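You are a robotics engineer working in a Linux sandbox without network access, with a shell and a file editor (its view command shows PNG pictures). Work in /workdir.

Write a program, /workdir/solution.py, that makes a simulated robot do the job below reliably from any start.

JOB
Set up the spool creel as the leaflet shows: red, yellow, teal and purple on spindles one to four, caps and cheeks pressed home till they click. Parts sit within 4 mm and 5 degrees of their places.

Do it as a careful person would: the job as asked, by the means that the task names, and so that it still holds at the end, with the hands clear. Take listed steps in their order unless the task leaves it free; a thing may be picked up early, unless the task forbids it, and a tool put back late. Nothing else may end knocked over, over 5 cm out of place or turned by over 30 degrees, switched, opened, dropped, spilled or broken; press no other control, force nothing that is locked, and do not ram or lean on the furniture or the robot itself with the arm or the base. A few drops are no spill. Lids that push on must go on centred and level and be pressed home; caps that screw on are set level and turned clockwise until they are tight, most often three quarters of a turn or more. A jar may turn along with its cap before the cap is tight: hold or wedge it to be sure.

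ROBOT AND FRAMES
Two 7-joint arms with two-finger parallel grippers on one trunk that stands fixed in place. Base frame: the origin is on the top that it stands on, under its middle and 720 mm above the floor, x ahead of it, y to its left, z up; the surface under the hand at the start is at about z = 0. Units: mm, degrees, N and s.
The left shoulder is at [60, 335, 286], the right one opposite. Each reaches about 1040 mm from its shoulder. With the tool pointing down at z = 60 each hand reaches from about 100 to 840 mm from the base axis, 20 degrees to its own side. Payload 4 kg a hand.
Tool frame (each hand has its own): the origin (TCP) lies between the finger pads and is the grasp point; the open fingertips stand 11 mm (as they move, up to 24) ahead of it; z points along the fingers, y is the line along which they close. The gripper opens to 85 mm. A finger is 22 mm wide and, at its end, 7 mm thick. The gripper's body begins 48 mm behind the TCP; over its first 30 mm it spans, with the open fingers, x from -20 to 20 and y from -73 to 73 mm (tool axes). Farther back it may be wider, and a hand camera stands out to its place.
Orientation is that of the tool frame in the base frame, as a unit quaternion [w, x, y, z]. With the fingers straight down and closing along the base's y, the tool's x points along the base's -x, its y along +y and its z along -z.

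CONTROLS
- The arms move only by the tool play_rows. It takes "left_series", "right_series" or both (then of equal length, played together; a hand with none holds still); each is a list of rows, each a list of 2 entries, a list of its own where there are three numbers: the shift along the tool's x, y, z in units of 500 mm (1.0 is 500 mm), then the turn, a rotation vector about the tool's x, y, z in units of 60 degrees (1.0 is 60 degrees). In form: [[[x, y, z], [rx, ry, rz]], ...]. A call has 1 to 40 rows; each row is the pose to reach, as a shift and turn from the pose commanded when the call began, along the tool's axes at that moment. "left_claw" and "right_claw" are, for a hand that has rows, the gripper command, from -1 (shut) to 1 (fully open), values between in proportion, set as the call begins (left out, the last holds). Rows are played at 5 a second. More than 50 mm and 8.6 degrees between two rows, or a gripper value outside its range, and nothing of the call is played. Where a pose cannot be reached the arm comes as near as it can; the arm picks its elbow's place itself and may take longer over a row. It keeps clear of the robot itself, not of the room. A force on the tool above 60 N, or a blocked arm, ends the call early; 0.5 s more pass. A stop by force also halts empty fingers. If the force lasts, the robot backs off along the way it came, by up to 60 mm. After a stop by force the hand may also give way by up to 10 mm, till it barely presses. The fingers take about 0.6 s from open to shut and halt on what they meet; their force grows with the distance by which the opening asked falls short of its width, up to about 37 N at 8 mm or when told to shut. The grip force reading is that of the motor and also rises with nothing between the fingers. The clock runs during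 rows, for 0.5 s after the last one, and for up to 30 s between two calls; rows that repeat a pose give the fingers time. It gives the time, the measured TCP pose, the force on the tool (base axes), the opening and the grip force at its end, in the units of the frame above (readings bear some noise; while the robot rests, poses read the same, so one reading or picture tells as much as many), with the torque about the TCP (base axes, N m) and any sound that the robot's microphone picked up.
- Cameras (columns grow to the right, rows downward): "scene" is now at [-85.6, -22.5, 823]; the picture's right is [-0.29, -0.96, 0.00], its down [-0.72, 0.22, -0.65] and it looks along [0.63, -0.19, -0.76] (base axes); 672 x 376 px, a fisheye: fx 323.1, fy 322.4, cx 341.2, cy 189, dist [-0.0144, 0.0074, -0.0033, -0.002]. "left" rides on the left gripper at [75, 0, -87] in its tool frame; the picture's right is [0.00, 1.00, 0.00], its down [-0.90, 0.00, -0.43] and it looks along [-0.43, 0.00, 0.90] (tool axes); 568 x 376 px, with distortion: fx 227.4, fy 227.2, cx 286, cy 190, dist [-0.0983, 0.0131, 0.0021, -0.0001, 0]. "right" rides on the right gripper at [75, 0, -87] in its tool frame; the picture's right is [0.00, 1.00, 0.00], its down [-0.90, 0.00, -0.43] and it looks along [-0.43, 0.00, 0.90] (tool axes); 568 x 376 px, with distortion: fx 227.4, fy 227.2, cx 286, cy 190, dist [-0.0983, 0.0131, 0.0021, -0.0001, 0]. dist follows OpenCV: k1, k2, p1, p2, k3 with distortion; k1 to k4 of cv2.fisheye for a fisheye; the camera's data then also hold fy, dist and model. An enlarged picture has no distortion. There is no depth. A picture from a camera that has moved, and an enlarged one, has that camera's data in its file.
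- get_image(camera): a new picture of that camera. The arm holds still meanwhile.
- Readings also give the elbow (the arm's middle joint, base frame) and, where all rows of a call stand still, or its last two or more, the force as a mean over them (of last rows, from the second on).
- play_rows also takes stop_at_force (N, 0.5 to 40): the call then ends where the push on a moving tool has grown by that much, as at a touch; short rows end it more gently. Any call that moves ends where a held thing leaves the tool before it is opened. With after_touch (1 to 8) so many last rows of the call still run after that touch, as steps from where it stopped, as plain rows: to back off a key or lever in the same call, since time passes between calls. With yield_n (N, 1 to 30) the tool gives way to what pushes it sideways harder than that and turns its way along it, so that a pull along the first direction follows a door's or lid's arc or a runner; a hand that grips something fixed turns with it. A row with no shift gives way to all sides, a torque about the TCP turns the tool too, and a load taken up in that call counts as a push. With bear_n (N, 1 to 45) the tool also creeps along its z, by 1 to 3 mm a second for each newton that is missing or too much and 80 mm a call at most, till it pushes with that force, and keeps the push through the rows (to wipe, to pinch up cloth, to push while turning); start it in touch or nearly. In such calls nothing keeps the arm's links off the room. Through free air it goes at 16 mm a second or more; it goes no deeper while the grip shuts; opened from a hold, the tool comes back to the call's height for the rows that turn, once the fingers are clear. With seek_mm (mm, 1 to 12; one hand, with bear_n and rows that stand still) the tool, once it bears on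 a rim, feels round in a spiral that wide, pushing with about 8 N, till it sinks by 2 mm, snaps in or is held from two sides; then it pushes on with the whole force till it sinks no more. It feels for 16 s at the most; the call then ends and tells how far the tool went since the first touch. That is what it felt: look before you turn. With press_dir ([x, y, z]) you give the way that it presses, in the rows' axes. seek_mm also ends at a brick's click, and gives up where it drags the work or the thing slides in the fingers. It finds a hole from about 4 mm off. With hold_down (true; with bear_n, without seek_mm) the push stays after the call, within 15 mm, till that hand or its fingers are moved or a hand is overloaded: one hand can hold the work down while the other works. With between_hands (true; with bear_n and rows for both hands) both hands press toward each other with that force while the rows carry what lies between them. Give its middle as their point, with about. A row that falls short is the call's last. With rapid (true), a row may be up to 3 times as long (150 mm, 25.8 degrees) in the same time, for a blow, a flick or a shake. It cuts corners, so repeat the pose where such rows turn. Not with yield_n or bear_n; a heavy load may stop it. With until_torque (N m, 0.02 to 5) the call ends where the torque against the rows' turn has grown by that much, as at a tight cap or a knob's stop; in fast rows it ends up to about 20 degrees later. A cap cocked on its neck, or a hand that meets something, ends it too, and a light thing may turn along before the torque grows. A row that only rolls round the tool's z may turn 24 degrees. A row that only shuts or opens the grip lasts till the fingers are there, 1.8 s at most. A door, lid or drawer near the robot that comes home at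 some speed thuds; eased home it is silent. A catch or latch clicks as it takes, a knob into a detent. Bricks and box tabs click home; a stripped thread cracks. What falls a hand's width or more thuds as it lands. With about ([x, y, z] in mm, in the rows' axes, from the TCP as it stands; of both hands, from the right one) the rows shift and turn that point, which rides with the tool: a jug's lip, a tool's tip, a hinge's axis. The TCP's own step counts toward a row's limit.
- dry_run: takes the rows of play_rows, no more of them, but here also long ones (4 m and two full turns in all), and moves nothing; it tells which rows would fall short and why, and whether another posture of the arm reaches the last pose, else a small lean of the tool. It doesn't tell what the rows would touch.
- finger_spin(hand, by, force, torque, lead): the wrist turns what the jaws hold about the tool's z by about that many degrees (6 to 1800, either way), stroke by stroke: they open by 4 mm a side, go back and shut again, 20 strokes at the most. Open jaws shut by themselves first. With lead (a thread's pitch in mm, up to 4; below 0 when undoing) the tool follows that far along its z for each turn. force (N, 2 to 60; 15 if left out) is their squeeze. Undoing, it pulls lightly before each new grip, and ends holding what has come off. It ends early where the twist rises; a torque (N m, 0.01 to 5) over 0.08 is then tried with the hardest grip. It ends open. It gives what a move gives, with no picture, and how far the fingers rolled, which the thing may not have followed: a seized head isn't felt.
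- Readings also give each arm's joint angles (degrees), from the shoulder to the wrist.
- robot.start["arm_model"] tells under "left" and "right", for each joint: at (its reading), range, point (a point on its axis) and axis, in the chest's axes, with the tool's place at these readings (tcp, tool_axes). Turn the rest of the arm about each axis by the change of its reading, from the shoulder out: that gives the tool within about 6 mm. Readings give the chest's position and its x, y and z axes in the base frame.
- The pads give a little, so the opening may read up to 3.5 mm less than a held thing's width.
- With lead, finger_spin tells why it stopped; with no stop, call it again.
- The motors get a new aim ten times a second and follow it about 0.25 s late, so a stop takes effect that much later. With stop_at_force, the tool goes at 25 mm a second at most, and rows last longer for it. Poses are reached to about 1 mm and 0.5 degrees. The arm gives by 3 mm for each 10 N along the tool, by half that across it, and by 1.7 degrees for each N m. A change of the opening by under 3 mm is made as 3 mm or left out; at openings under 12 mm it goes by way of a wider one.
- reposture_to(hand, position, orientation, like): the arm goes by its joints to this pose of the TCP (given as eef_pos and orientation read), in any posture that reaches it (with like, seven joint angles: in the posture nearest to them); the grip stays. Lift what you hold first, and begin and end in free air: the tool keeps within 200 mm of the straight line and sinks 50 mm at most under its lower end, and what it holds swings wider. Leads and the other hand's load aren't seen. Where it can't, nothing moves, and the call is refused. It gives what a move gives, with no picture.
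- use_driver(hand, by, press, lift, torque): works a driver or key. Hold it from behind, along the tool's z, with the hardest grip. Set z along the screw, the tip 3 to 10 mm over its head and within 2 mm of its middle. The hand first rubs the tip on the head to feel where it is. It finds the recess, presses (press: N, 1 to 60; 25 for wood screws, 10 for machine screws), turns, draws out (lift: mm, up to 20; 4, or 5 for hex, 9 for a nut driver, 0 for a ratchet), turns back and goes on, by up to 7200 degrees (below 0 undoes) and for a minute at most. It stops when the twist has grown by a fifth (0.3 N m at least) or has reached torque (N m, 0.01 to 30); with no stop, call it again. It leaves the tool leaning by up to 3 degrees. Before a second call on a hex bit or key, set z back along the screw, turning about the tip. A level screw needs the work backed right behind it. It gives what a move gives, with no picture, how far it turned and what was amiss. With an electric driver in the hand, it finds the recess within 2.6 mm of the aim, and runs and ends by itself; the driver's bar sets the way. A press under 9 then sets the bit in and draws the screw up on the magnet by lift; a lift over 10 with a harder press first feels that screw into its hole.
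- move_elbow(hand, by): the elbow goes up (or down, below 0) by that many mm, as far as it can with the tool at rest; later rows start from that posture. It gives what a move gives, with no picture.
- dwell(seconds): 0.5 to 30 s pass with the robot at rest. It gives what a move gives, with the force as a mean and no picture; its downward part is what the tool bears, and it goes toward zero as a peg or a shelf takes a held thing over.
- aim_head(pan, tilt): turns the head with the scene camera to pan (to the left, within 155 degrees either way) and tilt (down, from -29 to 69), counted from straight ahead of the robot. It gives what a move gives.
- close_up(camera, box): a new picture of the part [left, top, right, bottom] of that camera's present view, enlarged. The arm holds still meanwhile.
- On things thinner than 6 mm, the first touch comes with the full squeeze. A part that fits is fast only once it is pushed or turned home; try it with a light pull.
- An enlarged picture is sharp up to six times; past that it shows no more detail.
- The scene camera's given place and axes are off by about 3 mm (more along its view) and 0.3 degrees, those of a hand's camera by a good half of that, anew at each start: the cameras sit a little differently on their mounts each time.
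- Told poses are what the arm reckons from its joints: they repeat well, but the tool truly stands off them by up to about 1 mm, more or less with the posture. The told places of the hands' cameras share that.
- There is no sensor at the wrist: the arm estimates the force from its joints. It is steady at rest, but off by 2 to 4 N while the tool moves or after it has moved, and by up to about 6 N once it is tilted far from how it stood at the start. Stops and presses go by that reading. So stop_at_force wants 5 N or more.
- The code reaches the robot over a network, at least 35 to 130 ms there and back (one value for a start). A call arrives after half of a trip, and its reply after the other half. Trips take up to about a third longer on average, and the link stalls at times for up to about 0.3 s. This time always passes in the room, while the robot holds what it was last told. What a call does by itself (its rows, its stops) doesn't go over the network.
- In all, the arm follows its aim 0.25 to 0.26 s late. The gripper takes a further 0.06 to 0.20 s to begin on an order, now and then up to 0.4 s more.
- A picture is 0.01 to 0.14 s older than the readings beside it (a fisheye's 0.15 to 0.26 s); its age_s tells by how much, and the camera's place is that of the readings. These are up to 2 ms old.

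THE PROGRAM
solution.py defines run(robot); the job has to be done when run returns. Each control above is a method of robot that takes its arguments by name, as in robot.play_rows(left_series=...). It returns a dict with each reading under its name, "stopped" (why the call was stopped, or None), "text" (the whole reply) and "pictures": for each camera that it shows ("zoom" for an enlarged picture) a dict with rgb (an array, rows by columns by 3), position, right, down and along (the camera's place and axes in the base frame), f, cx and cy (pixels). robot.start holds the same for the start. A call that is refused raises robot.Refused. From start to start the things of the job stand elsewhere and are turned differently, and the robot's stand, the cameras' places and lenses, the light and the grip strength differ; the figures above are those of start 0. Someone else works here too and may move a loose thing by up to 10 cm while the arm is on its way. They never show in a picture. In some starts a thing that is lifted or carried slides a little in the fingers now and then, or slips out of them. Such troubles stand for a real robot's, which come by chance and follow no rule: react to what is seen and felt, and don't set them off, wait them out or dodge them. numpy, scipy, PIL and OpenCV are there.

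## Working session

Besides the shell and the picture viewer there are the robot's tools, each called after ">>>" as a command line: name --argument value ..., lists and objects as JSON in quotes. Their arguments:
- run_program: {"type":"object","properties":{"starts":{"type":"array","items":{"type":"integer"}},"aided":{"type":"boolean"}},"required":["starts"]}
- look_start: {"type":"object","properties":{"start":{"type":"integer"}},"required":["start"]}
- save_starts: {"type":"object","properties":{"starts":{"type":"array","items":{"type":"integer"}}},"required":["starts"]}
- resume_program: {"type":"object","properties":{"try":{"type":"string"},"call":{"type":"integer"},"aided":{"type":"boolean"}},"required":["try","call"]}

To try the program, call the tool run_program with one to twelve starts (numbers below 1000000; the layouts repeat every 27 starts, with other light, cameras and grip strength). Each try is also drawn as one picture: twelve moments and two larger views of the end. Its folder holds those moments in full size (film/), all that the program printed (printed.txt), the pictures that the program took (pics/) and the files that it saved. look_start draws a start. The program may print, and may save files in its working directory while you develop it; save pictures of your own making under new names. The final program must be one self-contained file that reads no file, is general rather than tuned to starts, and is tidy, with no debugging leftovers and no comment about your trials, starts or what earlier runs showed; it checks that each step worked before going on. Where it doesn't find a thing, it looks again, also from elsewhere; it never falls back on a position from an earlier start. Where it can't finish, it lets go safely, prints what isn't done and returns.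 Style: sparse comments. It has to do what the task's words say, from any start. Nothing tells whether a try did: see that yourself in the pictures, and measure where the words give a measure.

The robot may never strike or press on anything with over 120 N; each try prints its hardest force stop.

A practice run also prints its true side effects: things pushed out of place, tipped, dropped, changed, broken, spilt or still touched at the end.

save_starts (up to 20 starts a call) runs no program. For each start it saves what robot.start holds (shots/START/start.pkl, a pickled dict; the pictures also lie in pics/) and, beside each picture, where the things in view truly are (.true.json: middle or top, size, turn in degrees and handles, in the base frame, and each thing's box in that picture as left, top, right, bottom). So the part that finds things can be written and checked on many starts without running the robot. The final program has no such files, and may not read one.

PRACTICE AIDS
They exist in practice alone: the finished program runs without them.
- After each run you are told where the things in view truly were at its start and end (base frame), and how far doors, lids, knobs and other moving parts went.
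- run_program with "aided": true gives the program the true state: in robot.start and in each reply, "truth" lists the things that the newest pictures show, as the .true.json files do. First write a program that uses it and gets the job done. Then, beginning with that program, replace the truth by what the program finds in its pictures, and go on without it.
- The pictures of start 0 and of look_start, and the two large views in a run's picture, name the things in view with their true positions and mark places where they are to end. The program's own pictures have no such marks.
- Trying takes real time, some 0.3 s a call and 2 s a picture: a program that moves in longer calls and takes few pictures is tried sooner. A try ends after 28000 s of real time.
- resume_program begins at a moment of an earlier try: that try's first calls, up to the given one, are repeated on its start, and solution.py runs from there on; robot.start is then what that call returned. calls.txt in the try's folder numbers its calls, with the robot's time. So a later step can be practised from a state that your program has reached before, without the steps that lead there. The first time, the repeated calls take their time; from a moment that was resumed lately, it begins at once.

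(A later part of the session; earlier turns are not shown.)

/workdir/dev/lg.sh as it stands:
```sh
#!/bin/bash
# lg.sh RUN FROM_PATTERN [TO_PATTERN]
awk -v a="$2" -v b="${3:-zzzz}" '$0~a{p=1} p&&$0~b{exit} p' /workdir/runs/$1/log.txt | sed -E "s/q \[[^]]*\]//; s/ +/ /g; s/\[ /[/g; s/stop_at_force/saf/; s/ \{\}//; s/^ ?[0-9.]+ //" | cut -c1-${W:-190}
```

>>> run_program --starts '[0,5,6,7,8,9]' --aided true

```text
start 0: the program ran to its end; ended at 752 s after 465 calls; force stops 0; side effects: none; picture: runs/019_start0/film.png
truly, at the start (base frame, mm): creel base middle [319.0, -182.0, 58.0], turned -89.0 degrees; felt brake washer middle [244.0, 212.0, 19.0], turned -90.0 degrees; red yarn spool middle [95.0, 89.0, 35.0], turned -173.0 degrees; felt brake washer middle [298.0, 212.0, 19.0], turned -90.0 degrees; yellow yarn spool middle [314.0, 29.0, 35.0], turned -17.0 degrees; felt brake washer middle [352.0, 212.0, 19.0], turned -90.0 degrees; teal yarn spool middle [153.0, -105.0, 35.0], turned 117.0 degrees; felt brake washer middle [406.0, 212.0, 19.0], turned -90.0 degrees; purple yarn spool middle [337.0, 132.0, 35.0], turned 86.0 degrees; tension bar middle [289.0, -488.0, 21.0], turned -99.0 degrees; tension bar middle [281.0, -542.0, 21.0], turned -99.0 degrees; reed middle [273.0, -598.0, 47.0], turned -9.0 degrees; stop cap middle [421.0, 367.0, 10.0], turned -92.0 degrees; stop cap middle [123.0, 26.0, 10.0], turned 32.0 degrees; stop cap middle [526.0, 73.0, 10.0], turned 118.0 degrees; stop cap middle [269.0, 339.0, 10.0], turned -72.0 degrees
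truly, at the end (base frame, mm): creel base middle [319.0, -182.0, 58.0], turned -89.0 degrees; felt brake washer middle [364.0, -76.0, 28.0], turned -166.0 degrees; red yarn spool middle [364.0, -75.0, 65.0], turned 114.0 degrees; felt brake washer middle [365.0, -146.0, 28.0], turned -152.0 degrees; yellow yarn spool middle [365.0, -145.0, 65.0], turned -60.0 degrees; felt brake washer middle [368.0, -285.0, 28.0], turned 76.0 degrees; teal yarn spool middle [368.0, -216.0, 65.0], turned 134.0 degrees; felt brake washer middle [367.0, -216.0, 28.0], turned -148.0 degrees; purple yarn spool middle [369.0, -285.0, 65.0], turned 57.0 degrees; tension bar middle [301.0, -182.0, 66.0], turned 1.0 degrees; tension bar middle [258.0, -182.0, 66.0], turned 1.0 degrees; reed middle [279.0, -183.0, 68.0], turned 91.0 degrees; stop cap middle [364.0, -76.0, 113.0], turned -166.0 degrees; stop cap middle [365.0, -145.0, 114.0], turned -72.0 degrees; stop cap middle [368.0, -286.0, 113.0], turned 134.0 degrees; stop cap middle [367.0, -216.0, 113.0], turned -56.0 degrees
The creel is set up.
sim 752 s, 465 calls, cpu 38

start 5: the program ran to its end; ended at 1005 s after 512 calls; force stops 0; side effects: none; picture: runs/019_start5/film.png
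truly, at the start (base frame, mm): creel base middle [203.0, -133.0, 58.0], turned -96.0 degrees; felt brake washer middle [244.0, 212.0, 19.0], turned -90.0 degrees; red yarn spool middle [287.0, 355.0, 35.0], turned -1.0 degrees; felt brake washer middle [298.0, 212.0, 19.0], turned -90.0 degrees; yellow yarn spool middle [98.0, 95.0, 35.0], turned -149.0 degrees; felt brake washer middle [352.0, 212.0, 19.0], turned -90.0 degrees; teal yarn spool middle [364.0, -87.0, 35.0], turned 108.0 degrees; felt brake washer middle [406.0, 212.0, 19.0], turned -90.0 degrees; purple yarn spool middle [112.0, 243.0, 35.0], turned -17.0 degrees; tension bar middle [255.0, -467.0, 21.0], turned -86.0 degrees; tension bar middle [259.0, -522.0, 21.0], turned -86.0 degrees; reed middle [263.0, -577.0, 47.0], turned 4.0 degrees; stop cap middle [179.0, 70.0, 10.0], turned -178.0 degrees; stop cap middle [294.0, 137.0, 10.0], turned -119.0 degrees; stop cap middle [306.0, 66.0, 10.0], turned -25.0 degrees; stop cap middle [157.0, 161.0, 10.0], turned 82.0 degrees
truly, at the end (base frame, mm): creel base middle [203.0, -133.0, 58.0], turned -96.0 degrees; felt brake washer middle [260.0, -33.0, 28.0], turned -63.0 degrees; red yarn spool middle [261.0, -34.0, 65.0], turned -124.0 degrees; felt brake washer middle [253.0, -104.0, 28.0], turned -78.0 degrees; yellow yarn spool middle [253.0, -103.0, 65.0], turned -141.0 degrees; felt brake washer middle [246.0, -173.0, 28.0], turned 65.0 degrees; teal yarn spool middle [246.0, -174.0, 65.0], turned 102.0 degrees; felt brake washer middle [239.0, -242.0, 28.0], turned -21.0 degrees; purple yarn spool middle [238.0, -242.0, 65.0], turned 96.0 degrees; tension bar middle [255.0, -467.0, 21.0], turned -86.0 degrees; tension bar middle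 [259.0, -522.0, 21.0], turned -86.0 degrees; reed middle [263.0, -577.0, 47.0], turned 4.0 degrees; stop cap middle [239.0, -243.0, 113.0], turned -154.0 degrees; stop cap middle [246.0, -173.0, 113.0], turned -110.0 degrees; stop cap middle [253.0, -103.0, 113.0], turned -32.0 degrees; stop cap middle [260.0, -34.0, 113.0], turned 62.0 degrees
Stopped: the cheek lies where the fingers can't take it.
Not done: cheek, reed, bar, bar.
sim 1005 s, 511 calls, cpu 111

start 6: the program ran to its end; ended at 846 s after 492 calls; force stops 0; side effects: none; picture: runs/019_start6/film.png
truly, at the start (base frame, mm): creel base middle [352.0, 47.0, 58.0], turned -89.0 degrees; felt brake washer middle [244.0, 412.0, 19.0], turned -90.0 degrees; red yarn spool middle [80.0, 229.0, 35.0], turned 166.0 degrees; felt brake washer middle [298.0, 412.0, 19.0], turned -90.0 degrees; yellow yarn spool middle [167.0, 235.0, 35.0], turned -173.0 degrees; felt brake washer middle [352.0, 412.0, 19.0], turned -90.0 degrees; teal yarn spool middle [271.0, 582.0, 35.0], turned -128.0 degrees; felt brake washer middle [406.0, 412.0, 19.0], turned -90.0 degrees; purple yarn spool middle [311.0, 312.0, 35.0], turned 172.0 degrees; tension bar middle [278.0, -267.0, 21.0], turned -103.0 degrees; tension bar middle [266.0, -320.0, 21.0], turned -103.0 degrees; reed middle [253.0, -374.0, 47.0], turned -13.0 degrees; stop cap middle [125.0, 106.0, 10.0], turned -16.0 degrees; stop cap middle [202.0, 521.0, 10.0], turned 5.0 degrees; stop cap middle [455.0, 310.0, 10.0], turned 47.0 degrees; stop cap middle [180.0, 355.0, 10.0], turned -43.0 degrees
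truly, at the end (base frame, mm): creel base middle [352.0, 47.0, 58.0], turned -89.0 degrees; felt brake washer middle [398.0, 83.0, 28.0], turned 67.0 degrees; red yarn spool middle [396.0, 153.0, 65.0], turned 47.0 degrees; felt brake washer middle [399.0, 12.0, 28.0], turned 74.0 degrees; yellow yarn spool middle [398.0, 83.0, 65.0], turned 143.0 degrees; felt brake washer middle [401.0, -56.0, 28.0], turned 139.0 degrees; teal yarn spool middle [400.0, 12.0, 65.0], turned 99.0 degrees; felt brake washer middle [397.0, 152.0, 28.0], turned -57.0 degrees; purple yarn spool middle [401.0, -57.0, 65.0], turned -157.0 degrees; tension bar middle [333.0, 47.0, 66.0], turned 1.0 degrees; tension bar middle [291.0, 46.0, 66.0], turned 1.0 degrees; reed middle [312.0, 44.0, 68.0], turned 91.0 degrees; stop cap middle [400.0, 13.0, 113.0], turned -92.0 degrees; stop cap middle [398.0, 83.0, 113.0], turned -38.0 degrees; stop cap middle [401.0, -57.0, 113.0], turned -56.0 degrees; stop cap middle [396.0, 153.0, 113.0], turned -58.0 degrees
The creel is set up.
sim 846 s, 492 calls, cpu 41

start 7: the program ran to its end; ended at 795 s after 477 calls; force stops 0; side effects: none; picture: runs/019_start7/film.png
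truly, at the start (base frame, mm): creel base middle [288.0, -72.0, 58.0], turned -75.0 degrees; felt brake washer middle [200.0, 326.0, 19.0], turned -92.0 degrees; red yarn spool middle [397.0, 132.0, 35.0], turned 180.0 degrees; felt brake washer middle [254.0, 325.0, 19.0], turned -92.0 degrees; yellow yarn spool middle [91.0, 202.0, 35.0], turned 164.0 degrees; felt brake washer middle [308.0, 323.0, 19.0], turned -92.0 degrees; teal yarn spool middle [494.0, 195.0, 35.0], turned -115.0 degrees; felt brake washer middle [362.0, 321.0, 19.0], turned -92.0 degrees; purple yarn spool middle [371.0, 206.0, 35.0], turned -14.0 degrees; tension bar middle [268.0, -372.0, 21.0], turned -73.0 degrees; tension bar middle [284.0, -425.0, 21.0], turned -73.0 degrees; reed middle [301.0, -478.0, 47.0], turned 17.0 degrees; stop cap middle [244.0, 394.0, 18.0], turned -36.0 degrees; stop cap middle [230.0, 201.0, 10.0], turned -17.0 degrees; stop cap middle [273.0, 139.0, 10.0], turned 93.0 degrees; slotted cheek middle [186.0, -324.0, 43.0], turned -73.0 degrees
truly, at the end (base frame, mm): creel base middle [288.0, -72.0, 58.0], turned -75.0 degrees; red yarn spool middle [306.0, 42.0, 65.0], turned -135.0 degrees; felt brake washer middle [343.0, -95.0, 28.0], turned 128.0 degrees; yellow yarn spool middle [325.0, -27.0, 65.0], turned 134.0 degrees; felt brake washer middle [307.0, 41.0, 28.0], turned -88.0 degrees; teal yarn spool middle [343.0, -95.0, 65.0], turned 112.0 degrees; felt brake washer middle [325.0, -27.0, 28.0], turned 30.0 degrees; purple yarn spool middle [360.0, -161.0, 65.0], turned -10.0 degrees; tension bar middle [270.0, -78.0, 66.0], turned 15.0 degrees; tension bar middle [229.0, -87.0, 66.0], turned -165.0 degrees; reed middle [250.0, -83.0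, 68.0], turned 105.0 degrees; stop cap middle [342.0, -94.0, 113.0], turned 9.0 degrees; stop cap middle [325.0, -27.0, 113.0], turned -33.0 degrees; stop cap middle [360.0, -162.0, 113.0], turned 113.0 degrees; stop cap middle [307.0, 41.0, 113.0], turned 78.0 degrees; slotted cheek middle [224.0, 14.0, 47.0], turned -75.0 degrees
The creel is set up.
sim 795 s, 477 calls, cpu 43

start 8: the program ran to its end; ended at 1243 s after 622 calls; force stops 0; side effects: none; picture: runs/019_start8/film.png
truly, at the start (base frame, mm): creel base middle [330.0, -175.0, 58.0], turned -99.0 degrees; felt brake washer middle [244.0, 212.0, 19.0], turned -90.0 degrees; red yarn spool middle [162.0, -164.0, 35.0], turned -97.0 degrees; felt brake washer middle [298.0, 212.0, 19.0], turned -90.0 degrees; yellow yarn spool middle [69.0, 151.0, 35.0], turned 91.0 degrees; felt brake washer middle [352.0, 212.0, 19.0], turned -90.0 degrees; teal yarn spool middle [316.0, 125.0, 35.0], turned 65.0 degrees; felt brake washer middle [406.0, 212.0, 19.0], turned -90.0 degrees; purple yarn spool middle [444.0, 41.0, 35.0], turned -177.0 degrees; tension bar middle [267.0, -485.0, 21.0], turned -88.0 degrees; tension bar middle [269.0, -540.0, 21.0], turned -88.0 degrees; reed middle [271.0, -596.0, 47.0], turned 2.0 degrees; stop cap middle [134.0, 225.0, 10.0], turned 3.0 degrees; stop cap middle [457.0, 137.0, 10.0], turned -179.0 degrees; stop cap middle [584.0, 125.0, 10.0], turned -82.0 degrees; stop cap middle [453.0, 313.0, 10.0], turned -17.0 degrees
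truly, at the end (base frame, mm): creel base middle [330.0, -175.0, 58.0], turned -99.0 degrees; felt brake washer middle [391.0, -79.0, 28.0], turned -161.0 degrees; red yarn spool middle [392.0, -79.0, 65.0], turned -60.0 degrees; felt brake washer middle [371.0, -216.0, 28.0], turned 37.0 degrees; yellow yarn spool middle [382.0, -148.0, 65.0], turned -20.0 degrees; felt brake washer middle [382.0, -148.0, 28.0], turned 89.0 degrees; teal yarn spool middle [371.0, -218.0, 65.0], turned -4.0 degrees; felt brake washer middle [361.0, -286.0, 28.0], turned -93.0 degrees; purple yarn spool middle [361.0, -286.0, 65.0], turned -141.0 degrees; tension bar middle [311.0, -172.0, 66.0], turned -9.0 degrees; tension bar middle [269.0, -166.0, 66.0], turned 171.0 degrees; reed middle [290.0, -171.0, 68.0], turned 81.0 degrees; stop cap middle [361.0, -286.0, 113.0], turned -179.0 degrees; stop cap middle [392.0, -78.0, 113.0], turned 134.0 degrees; stop cap middle [371.0, -217.0, 113.0], turned -86.0 degrees; stop cap middle [381.0, -148.0, 113.0], turned -71.0 degrees
The creel is set up.
sim 1243 s, 621 calls, cpu 50

start 9: the program ran to its end; ended at 3895 s after 1504 calls; force stops 3, the hardest at 82 N; side effects: none; picture: runs/019_start9/film.png
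truly, at the start (base frame, mm): creel base middle [342.0, -174.0, 58.0], turned -82.0 degrees; felt brake washer middle [244.0, 212.0, 19.0], turned -90.0 degrees; red yarn spool middle [112.0, 208.0, 35.0], turned 55.0 degrees; felt brake washer middle [298.0, 212.0, 19.0], turned -90.0 degrees; yellow yarn spool middle [314.0, 130.0, 35.0], turned -116.0 degrees; felt brake washer middle [352.0, 212.0, 19.0], turned -90.0 degrees; teal yarn spool middle [454.0, 109.0, 35.0], turned -171.0 degrees; felt brake washer middle [406.0, 212.0, 19.0], turned -90.0 degrees; purple yarn spool middle [240.0, 37.0, 35.0], turned 29.0 degrees; tension bar middle [259.0, -470.0, 21.0], turned -102.0 degrees; tension bar middle [247.0, -523.0, 21.0], turned -102.0 degrees; reed middle [235.0, -578.0, 47.0], turned -12.0 degrees; stop cap middle [200.0, 121.0, 10.0], turned -10.0 degrees; stop cap middle [280.0, 377.0, 10.0], turned 117.0 degrees; stop cap middle [553.0, 259.0, 10.0], turned 126.0 degrees; stop cap middle [387.0, 64.0, 10.0], turned 134.0 degrees
truly, at the end (base frame, mm): creel base middle [342.0, -174.0, 58.0], turned -82.0 degrees; red yarn spool middle [375.0, -64.0, 65.0], turned 18.0 degrees; yellow yarn spool middle [384.0, -133.0, 65.0], turned -132.0 degrees; felt brake washer middle [402.0, -272.0, 28.0], turned -83.0 degrees; teal yarn spool middle [392.0, -203.0, 65.0], turned -179.0 degrees; felt brake washer middle [384.0, -134.0, 28.0], turned 71.0 degrees; purple yarn spool middle [401.0, -272.0, 65.0], turned -39.0 degrees; tension bar middle [259.0, -469.0, 21.0], turned -102.0 degrees; tension bar middle [247.0, -522.0, 21.0], turned -102.0 degrees; reed middle [235.0, -577.0, 47.0], turned -12.0 degrees; stop cap middle [374.0, -64.0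, 113.0], turned -92.0 degrees; stop cap middle [384.0, -133.0, 113.0], turned 170.0 degrees; stop cap middle [393.0, -203.0, 113.0], turned 88.0 degrees; stop cap middle [402.0, -272.0, 113.0], turned 80.0 degrees; slotted cheek middle [289.0, -81.0, 47.0], turned -83.0 degrees; slotted cheek middle [347.0, -416.0, 43.0], turned 77.0 degrees
Stopped: no cheek is to be seen.
Not done: cheek, reed, bar, bar.
sim 3895 s, 1504 calls, cpu 432
```

```bash
cd /workdir; for s in 0 5 6 7 8 9; do echo "== $s"; grep -E "!!|REFUSED|STOP [a-z]" runs/019_start$s/log.txt | sed -E 's/q \[[^]]*\]//; s/ +/ /g' | cut -c1-210 | head -14; done
```

```text
== 0
 597.8 #384 !! press Hiccup the fingers can't get at the cheek to press it
== 5
 352.1 #196 !! fetch Lost the purple spool or something else is in the fingers' way
 483.5 #259 !! attempt Hiccup no purple spool is to be seen
 554.9 #284 REFUSED reposture_to it found no way there; nothing moved
 554.9 #284 !! fetch Hiccup reposture_to was refused: it found no way there; nothing moved
 814.8 #463 !! take Lost the cheek lies where the fingers can't take it
 834.3 #468 !! take Lost the cheek lies where the fingers can't take it
 847.7 #472 !! take Lost the cheek lies where the fingers can't take it
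 873.1 #478 !! take Lost the cheek lies where the fingers can't take it
 890.3 #482 !! take Lost the cheek lies where the fingers can't take it
 907.4 #487 !! take Lost the cheek lies where the fingers can't take it
 927.7 #492 !! take Lost the cheek lies where the fingers can't take it
 946.0 #497 !! take Lost the cheek lies where the fingers can't take it
 976.7 #505 !! take Lost the cheek lies where the fingers can't take it
 993.6 #509 !! take Lost the cheek lies where the fingers can't take it
== 6
 264.1 #133 !! fetch Lost the red spool doesn't show clearly
== 7
 305.9 #173 !! fetch Lost the teal spool doesn't show clearly
== 8
 479.6 #258 play r fetch 8 {} [136.5 224.7 117.4] F [-0.5 1. 0.5] gap 0.0 25.6 STOP stopped in row 5 (right hand): the held thing left the tool; the commanded pose is now the measured one
 479.6 #258 !! fetch Lost the cap slipped out of the fingers
 498.3 #268 !! fetch Lost the cap doesn't show clearly
 618.2 #343 !! fetch Lost the cap is gone
 655.9 #355 !! fetch Lost the cap is gone
 689.4 #367 !! fetch Lost the cap is gone
 727.0 #380 !! fetch Lost the cap is gone
 763.9 #393 !! fetch Lost the cap is gone
 789.9 #402 !! fetch Lost the cap is gone
 821.9 #416 !! fetch Lost the cap doesn't show clearly
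 885.6 #441 REFUSED reposture_to it found no way there; nothing moved
 885.6 #441 !! set_aside Hiccup reposture_to was refused: it found no way there; nothing moved
 885.6 #441 !! aim Awkward the cap can't be set down as it is held
1220.2 #611 play r insert 4 {'bear_n': 8, 'seek_mm': 4} [ 260.8 -156. 81.7] F [0.5 1.6 2. ] gap 10.1 32.0 {'the right tool went since the first touch': [-0.7, 4.2, -16.0]} STOP stopped in row 4 (right hand): it
== 9
 542.0 #324 !! fetch Lost the cap is gone
 707.5 #392 !! insert Hiccup the cheek doesn't find its way in
 785.0 #420 !! examine Lost the cheek is not where it was let go
 965.6 #498 play r settle 3 {} [293.4 -77.5 108.4] F [-0.1 -1.8 3.7] gap 12.0 28.8 {'stops so far': '1, the hardest at 75 N'} STOP stopped in row 2 (right hand): the force on the tool passed its limit at 75 N (
 975.8 #501 play r insert 4 {'bear_n': 8, 'seek_mm': 4} [290.8 -81.6 108.4] F [ 0. -0.9 1.1] gap 12.0 28.7 {'the right tool went since the first touch': [-2.3, -3.2, -0.4], 'stops so far': '1, the hardest at 75
1002.3 #505 play r insert 4 {'bear_n': 8, 'seek_mm': 4} [292.5 -81.2 108.5] F [0.7 1. 2.1] gap 12.0 29.3 {'the right tool went since the first touch': [-0.6, -0.1, 0.1], 'stops so far': '1, the hardest at 75 N'
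1002.3 #505 !! insert Hiccup the cheek doesn't find its way in
1008.6 #508 !! aim Awkward the cheek doesn't show in the fingers
1061.7 #534 play r settle 3 {} [293.8 -77.9 108.6] F [ 0.7 -0.5 3.7] gap 12.0 28.9 {'stops so far': '2, the hardest at 75 N'} STOP stopped in row 2 (right hand): the force on the tool passed its limit at 72 N (
1105.9 #541 !! insert Hiccup the cheek doesn't find its way in
1111.7 #544 !! aim Awkward the cheek doesn't show in the fingers
1170.2 #572 play r settle 3 {} [292.9 -77.1 108.5] F [-0.6 -1.7 4.5] gap 12.0 28.4 {'stops so far': '3, the hardest at 82 N'} STOP stopped in row 2 (right hand): the force on the tool passed its limit at 82 N (
1212.6 #579 !! insert Hiccup the cheek doesn't find its way in
1237.2 #588 !! aim Awkward the cheek doesn't show in the fingers
```

```bash
cd /workdir && W=175 dev/lg.sh 019_start9 "STEP cheek" "#426 " | grep -v "repo "
```

```text
#363 STEP cheek 
#363 STUDY_RACK
#365 fit 89 fitted rack share 0.95 moved [-1.73 -2.3 -0.83 0. -0.02 -0.26] at [253.83 -493.89 -0.83] -12.3 err 
#365 TAKE cheek 
#365 pick 0.2s (np.float64(16.4), 'right', [33.0, 16.0, 60.0, 124.0, -7.0, 72.0, -159.0], 'spin', 0, 'tilt', 25, 'w', 12)
#365 FETCH cheek right 
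#368 play r fetch 1 {'right_claw': -0.41} [226. -386.6 200.8] F [1.3 0.6 -1.3] gap 25.2 0.1 
#369 fit 90 fetch cheek share 0.82 moved [-0.12 0.54 -0.33 0.19 -0.01 -0.09] at [210.48 -386.7 19.17] -12.3 err 
#370 play r fetch 8 [213.3 -387.9 115.5] F [-0.5 0.3 -1.6] gap 25.2 0.1 
#371 fit 91 fetch cheek share 0.84 moved [0.13 0. -0.03 0.13 -0.04 0.04] at [210.6 -386.72 19.14] -12.3 err 
#372 play r fetch 5 {'saf': 9} [214.5 -387.1 73. ] F [2.3 -0.2 -1.1] gap 25.2 0.1 
#373 play r fetch 2 {'right_claw': -1.0} [214.6 -387.2 73. ] F [2.2 -1.4 -0.8] gap 12.0 28.6 
#374 play r fetch 2 {'saf': 20} [214.3 -388.3 87.2] F [0.4 0.1 -0.9] gap 12.0 29.1 
#375 play r fetch 7 [214.8 -387.9 204. ] F [-0.7 -2.1 -1.4] gap 12.0 28.7 
#375 AIM right 
#380 fit 92 check_load* cheek share 0.83 moved [2.09 0.35 0.42 -0.18 -1.62 0.35] at [320.94 -53.82 155.17] 8.3 err 
#381 fit 93 fitted base share 0.91 moved [-1.12 0.46 -0.85 0.01 0.03 -0.25] at [341.82 -172.32 -0.85] -82.2 err [-0.18 1.65 -1.05]
#382 fit 94 aim base share 0.95 moved [0.67 -0.11 0.01 -0. 0. -0. ] at [341.81 -173. -0.84] -82.2 err [-0.19 1. -1.04]
#382 INSERT right 
#383 play r insert 10 [292.3 -80. 98.6] F [-1.4 -0.5 -0.8] gap 12.0 28.0 
#384 play r settle 3 [292.7 -78.8 96.6] F [-0.6 -0.4 -1. ] gap 12.0 29.2 
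#385 play r settle 3 [291.4 -79.7 95.6] F [0.3 0.6 -1.3] gap 12.0 28.7 
#386 play r settle 3 [292.6 -79.5 96.1] F [0.5 -0.8 0. ] gap 12.0 29.0 
#387 play r insert 3 {'saf': 8} [292.6 -79.6 90.9] F [-0.2 -0.4 0.5] gap 12.0 28.5 STOP
#388 play r insert 4 {'bear_n': 8, 'seek_mm': 4} [288.8 -79.4 88.1] F [-0.7 -3.3 6.5] gap 12.0 28.1 {'the right tool went since the first touch': [-4.2, 0.1, -2.8]} 
#389 play r insert 2 {'saf': 8} [289.1 -79.8 87.7] F [0. -2.2 0.8] gap 12.0 28.8 STOP
#390 play r insert 4 {'bear_n': 8, 'seek_mm': 4} [284. -80.9 85. ] F [6.1 -3.4 9.7] gap 12.0 28.3 {'the right tool went since the first touch': [-5.4, -1.4, -1.9]} 
#391 play r insert 2 {'saf': 8} [283.9 -80.7 84.8] F [1.1 -0.7 -1.7] gap 12.0 28.9 STOP
#392 play r insert 4 {'bear_n': 8, 'seek_mm': 4} [289.7 -80.1 81.7] F [2.8 0.1 7.3] gap 12.0 29.2 {'the right tool went since the first touch': [5.7, 0.6, -3.1]} 
#392 !! insert Hiccup the cheek doesn't find its way in
#392 RECOVER 
#393 play r rise 8 [288.2 -81.7 201.5] F [0.1 -0.2 -1. ] gap 12.0 29.0 
#393 AIM right 
#395 fit 95 check_load* cheek share 0.83 moved [1.34 0.47 5.39 0.29 3.83 0.28] at [318.81 -57.09 164.85] 7.9 err 
#396 fit 96 fitted base share 0.92 moved [-0.3 -0.15 -0.83 0. 0.04 0.07] at [341.63 -172.04 -0.83] -82.1 err [-0.37 1.92 -1.03]
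#397 fit 97 aim base share 0.94 moved [0.6 -0.06 -0.01 0. 0. -0. ] at [341.65 -172.65 -0.84] -82.1 err [-0.35 1.35 -1.04]
#397 INSERT right 
#398 play r insert 10 [287.6 -79.4 92.5] F [0.5 -1.3 -0.9] gap 12.0 29.1 
#399 play r settle 3 [287.3 -80.3 91.2] F [-0.3 -1.8 -0.3] gap 12.0 28.0 
#400 play r settle 3 [287.3 -79.5 90.8] F [-0.2 -1.1 0.1] gap 12.0 28.5 
#401 play r insert 3 {'saf': 8} [287.6 -79.5 82.5] F [-0.1 -2. -1.2] gap 12.0 29.1 STOP
#402 play r insert 4 {'bear_n': 8, 'seek_mm': 4} [294.1 -80.1 78. ] F [2.3 2.5 4.8] gap 12.0 28.8 {'the right tool went since the first touch': [6.1, -0.4, -4.5]} 
#403 play r insert 2 {'saf': 8} [294.7 -79.8 77.1] F [1.9 0.8 -0.8] gap 12.0 28.5 STOP
#404 play r insert 4 {'bear_n': 8, 'seek_mm': 4} [297.8 -79.8 71.7] F [3.6 0. 6.9] gap 12.0 29.0 {'the right tool went since the first touch': [2.7, 0.0, -4.0]} 
#405 play r insert 2 {'saf': 8} [297.8 -79.7 71.6] F [-0.9 -0.9 0.5] gap 12.0 28.7 STOP
#405 insert 0.1s height -0.0
#406 play r let_go 3 {'right_claw': -0.55} [297.8 -79.7 71.6] F [-1.2 -1. 0.1] gap 19.2 0.0 
#407 play r rise 6 [298. -79.5 164.8] F [-0.5 -0.5 -0.8] gap 19.2 0.1 
#407 PRESS right cheek
#408 play r press 1 {'right_claw': -1.0} [298. -79.5 164.6] F [-0.6 -0.5 -0.7] gap 0.0 21.6 
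#410 play r press 4 [287.7 -78.9 116.3] F [-2.7 0.6 -0.3] gap 0.0 18.8 
#411 play r press 2 {'saf': 8} [287.7 -78.8 116.3] F [-1.2 1.2 -0.9] gap 0.0 19.0 STOP
#412 play r press 8 {'bear_n': 30} [287.6 -78.4 116.1] F [-6. -3.6 28.1] gap 0.0 18.2 
#413 play r press 8 {'bear_n': 45} [287.6 -77.8 115.8] F [-9.2 -6.1 45. ] gap 0.0 19.4 
#414 play r press 2 [287.9 -77.5 115.9] F [-9.7 -3.8 40.6] gap 0.0 18.8 
#415 play r press 1 {'right_claw': 0.18} [288.2 -77.3 116.5] F [0.3 -0.6 0. ] gap 50.4 0.1 
#416 play r rise 4 [288.8 -78.7 142.5] F [-1.5 0. -2. ] gap 50.4 0.1 
#416 EXAMINE right cheek
#417 fit 98 examine* cheek share 0.55 moved [-0.54 -0.95 -5.38 1.23 0.87 -0.07] at [287.93 -79.46 19.12] 7.8 err 
#417 fit 99 examine* cheek share 0.71 moved [-3.75 -1.29 11.36 1.2 -11.24 -0.22] at [284.81 -80.23 35.86] 7.5 err 
#417 fit 100 examine* cheek share 0.71 moved [0.04 -0.05 0.05 -0.03 -0.08 0.07] at [284.85 -80.28 35.92] 7.6 err 
#420 fit 101 examine* cheek share 0.44 moved [1. -1.12 -1.92 1.19 -2.06 -0.05] at [289.49 -79.41 22.58] 7.8 err 
#420 fit 102 examine* cheek share 0.48 moved [-0.08 -1.62 8.3 1. -13.16 0.04] at [288.49 -80.06 32.8 ] 7.8 err 
#420 fit 103 examine* cheek share 0.49 moved [0.05 0.06 0.07 0.14 -0.07 0.18] at [288.51 -80.01 32.88] 8.0 err 
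#420 !! examine Lost the cheek is not where it was let go
#420 RECOVER 
#420 HUNT cheek
#422 take_stock 0.1s 
#422 FIND_FALLEN right cheek 
#422 fit 104 ranked cheek share 0.53 moved [-3.7 6.23 4.13 -5.42 -4.45 -1.64] at [403.24 -203.22 23.77] -175.5 err 
#422 fit 105 ranked cheek share 0.48 moved [7.4 -1.03 2.68 5.45 -1.9 0.94] at [380.92 -115.63 31.03] -178.1 err 
#422 fit 106 ranked cheek share 0.72 moved [-2.24 -0.57 -12.09 -4.2 -17.34 -1.89] at [427.76 -226.26 30.57] 95.4 err 
#422 fit 107 ranked cheek share 0.57 moved [11.6 2.24 -5.25 4.3 -2.39 -0.11] at [374.94 -231.77 27.76] -81.6 err 
#422 fit 108 ranked cheek share 0.43 moved [1.42 5.34 0.03 -5.51 7.29 -0.44] at [405.43 -134.03 24.66] 70.7 err 
#422 fit 109 ranked cheek share 0.32 moved [11.2 6.13 -6.92 -5.78 8.01 -6.79] at [365.16 -147.82 23.87] -85.7 err 
#422 fit 110 ranked cheek share 0.46 moved [-0.46 1.19 -2.16 2.18 -1.38 -2.66] at [379.42 -28.41 28.81] -178.7 err 
#422 fit 111 ranked cheek share 0.35 moved [-1.99 7.36 -5.63 -2.58 5.43 -5.66] at [352.44 -52.26 22.64] -83.3 err 
#422 fit 112 ranked cheek share 0.59 moved [6.94 5.96 3.3 7.96 -2.14 -3.01] at [294.41 -71.59 27.8 ] 4.7 err 
#422 fit 113 ranked cheek share 0.27 moved [8.02 8.18 1.06 -6.93 5.33 -3.65] at [322.5 -267.37 25.56] 3.9 err 
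#424 take_stock 0.6s 
#424 FIND_FALLEN right cheek 
#424 fit 114 ranked cheek share 0.49 moved [6.36 -1. -7.77 -2.92 -2. -2.42] at [397.67 -232.15 31. ] 170.1 err 
#424 fit 115 ranked cheek share 0.54 moved [5.66 1.89 -5.95 -4.27 -0.98 0.45] at [424.66 -261.86 28.11] 73.0 err 
#424 fit 116 ranked cheek share 0.52 moved [-0.05 5.98 -2.96 2.64 -7.64 -7.6 ] at [374.97 -257.87 24.02] -82.5 err 
#424 fit 117 ranked cheek share 0.43 moved [2.34 9.26 -2.15 -3.96 1.7 -1.04] at [396.89 -284.66 20.74] -7.7 err 
#424 fit 118 ranked cheek share 0.51 moved [-6.46 -2.06 -1.61 -1.92 1.18 6.83] at [380.84 -195.87 32.06] -1.3 err 
#424 fit 119 ranked cheek share 0.32 moved [9.69 -2.22 -1.26 3.6 3.48 -2.35] at [293.97 -423.62 14.22] -81.6 err 
#424 fit 120 ranked cheek share 0.52 moved [6.92 0.86 -2.58 -0.32 14.25 -8.2 ] at [292.09 -421.18 23.14] -92.3 err 
#424 fit 121 ranked cheek share 0.34 moved [1.84 0.36 -0.56 3.03 -5.75 0.2 ] at [293.01 -415.79 35.64] -72.2 err 
#424 fit 122 ranked cheek share 0.48 moved [-1.3 8.07 -4.48 -4.02 6.24 4.04] at [410.62 -172.61 21.93] 89.6 err 
#424 fit 123 ranked cheek share 0.76 moved [0.53 -13.27 0.08 -16.97 -4.05 0.53] at [208.19 -400.33 19.58] -11.1 err 
#424 fit 124 ranked cheek share 0.80 moved [0.2 -1.51 0.43 -1.5 0.95 -0.49] at [317.85 -412.13 19.93] -12.8 err 
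#424 fit 125 ranked cheek share 0.40 moved [2.87 -0.65 0.08 8.55 -8.11 -0.96] at [318.61 -276.82 24.58] 6.3 err 
```

```bash
cd /workdir && W=175 dev/lg.sh 019_start5 "STEP cheek" "#472 " | grep -v "repo " | head -30; echo; W=175 dev/lg.sh 019_start0 "#37[0-9] STEP cheek" "#400 " | grep -v "repo " | tail -32
```

```text
#426 STEP cheek 
#426 STUDY_RACK
#431 fit 182 fitted rack share 0.85 moved [1.36 0.07 -0.5 -0. -0.04 4.35] at [257.36 -495.93 -0.5 ] 4.3 err 
#431 TAKE cheek 
#431 pick 0.2s (np.float64(15.7), 'right', [-0.0, 6.0, 15.0, 128.0, 7.0, 69.0, -164.0], 'spin', 0, 'tilt', 25, 'w', 12)
#431 FETCH cheek right 
#434 play r fetch 1 {'right_claw': -0.41} [192.6 -404.7 203.8] F [0.3 1.9 1.1] gap 25.6 0.1 
#435 fit 183 fetch cheek share 0.93 moved [-1.14 3.37 0.2 -0.15 0.02 -0.05] at [183.96 -402.86 19.7 ] 4.3 err 
#436 play r fetch 8 [187.1 -402. 116.2] F [0.3 1.1 1.2] gap 25.6 0.1 
#437 fit 184 fetch cheek share 0.91 moved [0.03 0.13 0. -0.08 0.01 -0.14] at [183.98 -402.73 19.7 ] 4.1 err 
#438 play r fetch 5 {'saf': 9} [187.6 -402.5 72.9] F [1.1 0.1 1.1] gap 25.6 0.1 
#439 play r fetch 2 {'right_claw': -1.0} [187.6 -402.5 72.9] F [1.2 0.4 1.4] gap 12.0 36.1 
#440 play r fetch 2 {'saf': 20} [188.5 -402.3 87.8] F [0.7 1.9 -0.1] gap 12.0 36.3 
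#441 play r fetch 7 [187.9 -402.4 204.3] F [0.9 1.1 0. ] gap 12.0 35.3 
#441 AIM right 
#446 fit 185 check_load* cheek share 0.97 moved [-0.13 0.64 -1.01 -0.1 -0.18 0.15] at [211.8 -11.08 151.59] -5.7 err 
#447 fit 186 fitted base share 0.95 moved [0.77 -0.15 0.28 -0.01 -0.03 -0.15] at [201.85 -133.04 0.28] -96.0 err [-1.13 -0.01 0.08]
#448 fit 187 aim base share 0.99 moved [0.11 -0.03 -0.01 0. 0. -0. ] at [201.8 -133.15 0.27] -96.0 err [-1.2 -0.15 0.07]
#448 INSERT right 
#449 play r insert 10 [175.3 -30.4 100.7] F [0.7 -0.2 0.3] gap 12.0 35.7 
#450 play r settle 3 [177.1 -31.2 98.2] F [1. 0.8 2.1] gap 12.0 35.8 
#451 play r settle 3 [176. -31. 98.1] F [0.8 0.4 1.6] gap 12.0 35.7 
#452 play r insert 3 {'saf': 8} [176.2 -30.6 78.3] F [0.1 1.5 3.1] gap 12.0 35.9 STOP
#452 insert 0.0s height -0.7
#453 play r let_go 3 {'right_claw': -0.55} [176.2 -30.6 78.2] F [0.1 1.6 2.5] gap 19.2 0.1 
#454 play r rise 6 [176.1 -30.1 164.9] F [0.4 0.9 0.8] gap 19.2 0.1 
#454 PRESS right cheek
#455 play r press 1 {'right_claw': -1.0} [176.2 -30.1 164.9] F [0.4 1. 0.8] gap 0.0 26.3 
#457 play r press 4 [172.5 -29.6 116. ] F [-0.8 1.2 0.4] gap 0.0 25.7 
#458 play r press 2 {'saf': 8} [172.7 -29.2 108.3] F [-1.1 0.6 1. ] gap 0.0 25.9 STOP
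```

```bash
cd /workdir && cat dev/mont.py; python3 - <<'EOF'
import cv2,numpy as np
ims=[cv2.imread('runs/019_start9/fits/%03d.jpg'%k) for k in (92,94,95,98)]
ims=[cv2.resize(i,(800,530)) for i in ims]
cv2.imwrite('/tmp/m.png',np.vstack([np.hstack(ims[:2]),np.hstack(ims[2:])]))
EOF
grep -E "calibrate [0-9]" runs/019_start*/log.txt | cut -c1-140
```

```text
import sys,cv2,numpy as np
def mont(files,out,cols=2,scale=1.0):
    ims=[cv2.imread(f) if isinstance(f,str) else f for f in files]
    ims=[cv2.resize(i,None,fx=scale,fy=scale,interpolation=cv2.INTER_AREA if scale<1 else cv2.INTER_CUBIC) for i in ims]
    h=max(i.shape[0] for i in ims);w=max(i.shape[1] for i in ims)
    rows=(len(ims)+cols-1)//cols
    m=np.zeros((rows*h,cols*w,3),np.uint8)
    for k,i in enumerate(ims): m[k//cols*h:k//cols*h+i.shape[0],k%cols*w:k%cols*w+i.shape[1]]=i
    cv2.imwrite(out,m)
if __name__=='__main__': mont(sys.argv[4:],sys.argv[1],int(sys.argv[2]),float(sys.argv[3]))
runs/019_start0/log.txt:  38.5 #18 calibrate 2.3s [ 2.11 -1.6  -0.5   0.12  0.31  0.  ]
runs/019_start0/log.txt: 135.3 #70 calibrate 2.3s [ 0.61 -1.75 -0.15  0.03  0.15  0.22]
runs/019_start5/log.txt:  41.4 #18 calibrate 2.4s [-0.25  0.64 -0.9   0.04  0.07 -0.13]
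runs/019_start5/log.txt: 296.9 #162 calibrate 2.4s [-0.37  1.54  1.25  0.02  0.08 -0.09]
runs/019_start6/log.txt:  46.2 #18 calibrate 2.3s [ 2.48 -1.99 -1.13  0.03  0.01  0.09]
runs/019_start6/log.txt: 240.1 #122 calibrate 2.3s [-1.32 -0.14  1.6  -0.07 -0.15  0.23]
runs/019_start7/log.txt:  39.3 #18 calibrate 2.3s [-0.31  0.03  2.59  0.15  0.3  -0.02]
runs/019_start7/log.txt: 190.9 #99 calibrate 2.4s [-1.33 -0.68  1.93 -0.17  0.07  0.  ]
runs/019_start8/log.txt:  43.0 #18 calibrate 2.4s [-0.75  0.3   0.99 -0.16  0.06 -0.  ]
runs/019_start8/log.txt: 115.0 #50 calibrate 2.4s [-0.04  0.01  1.7   0.09  0.22  0.03]
runs/019_start9/log.txt:  41.7 #18 calibrate 2.3s [-0.37  0.14 -0.61  0.13  0.06 -0.01]
runs/019_start9/log.txt: 116.9 #51 calibrate 2.4s [ 1.6   0.66 -2.2  -0.02 -0.    0.22]
```

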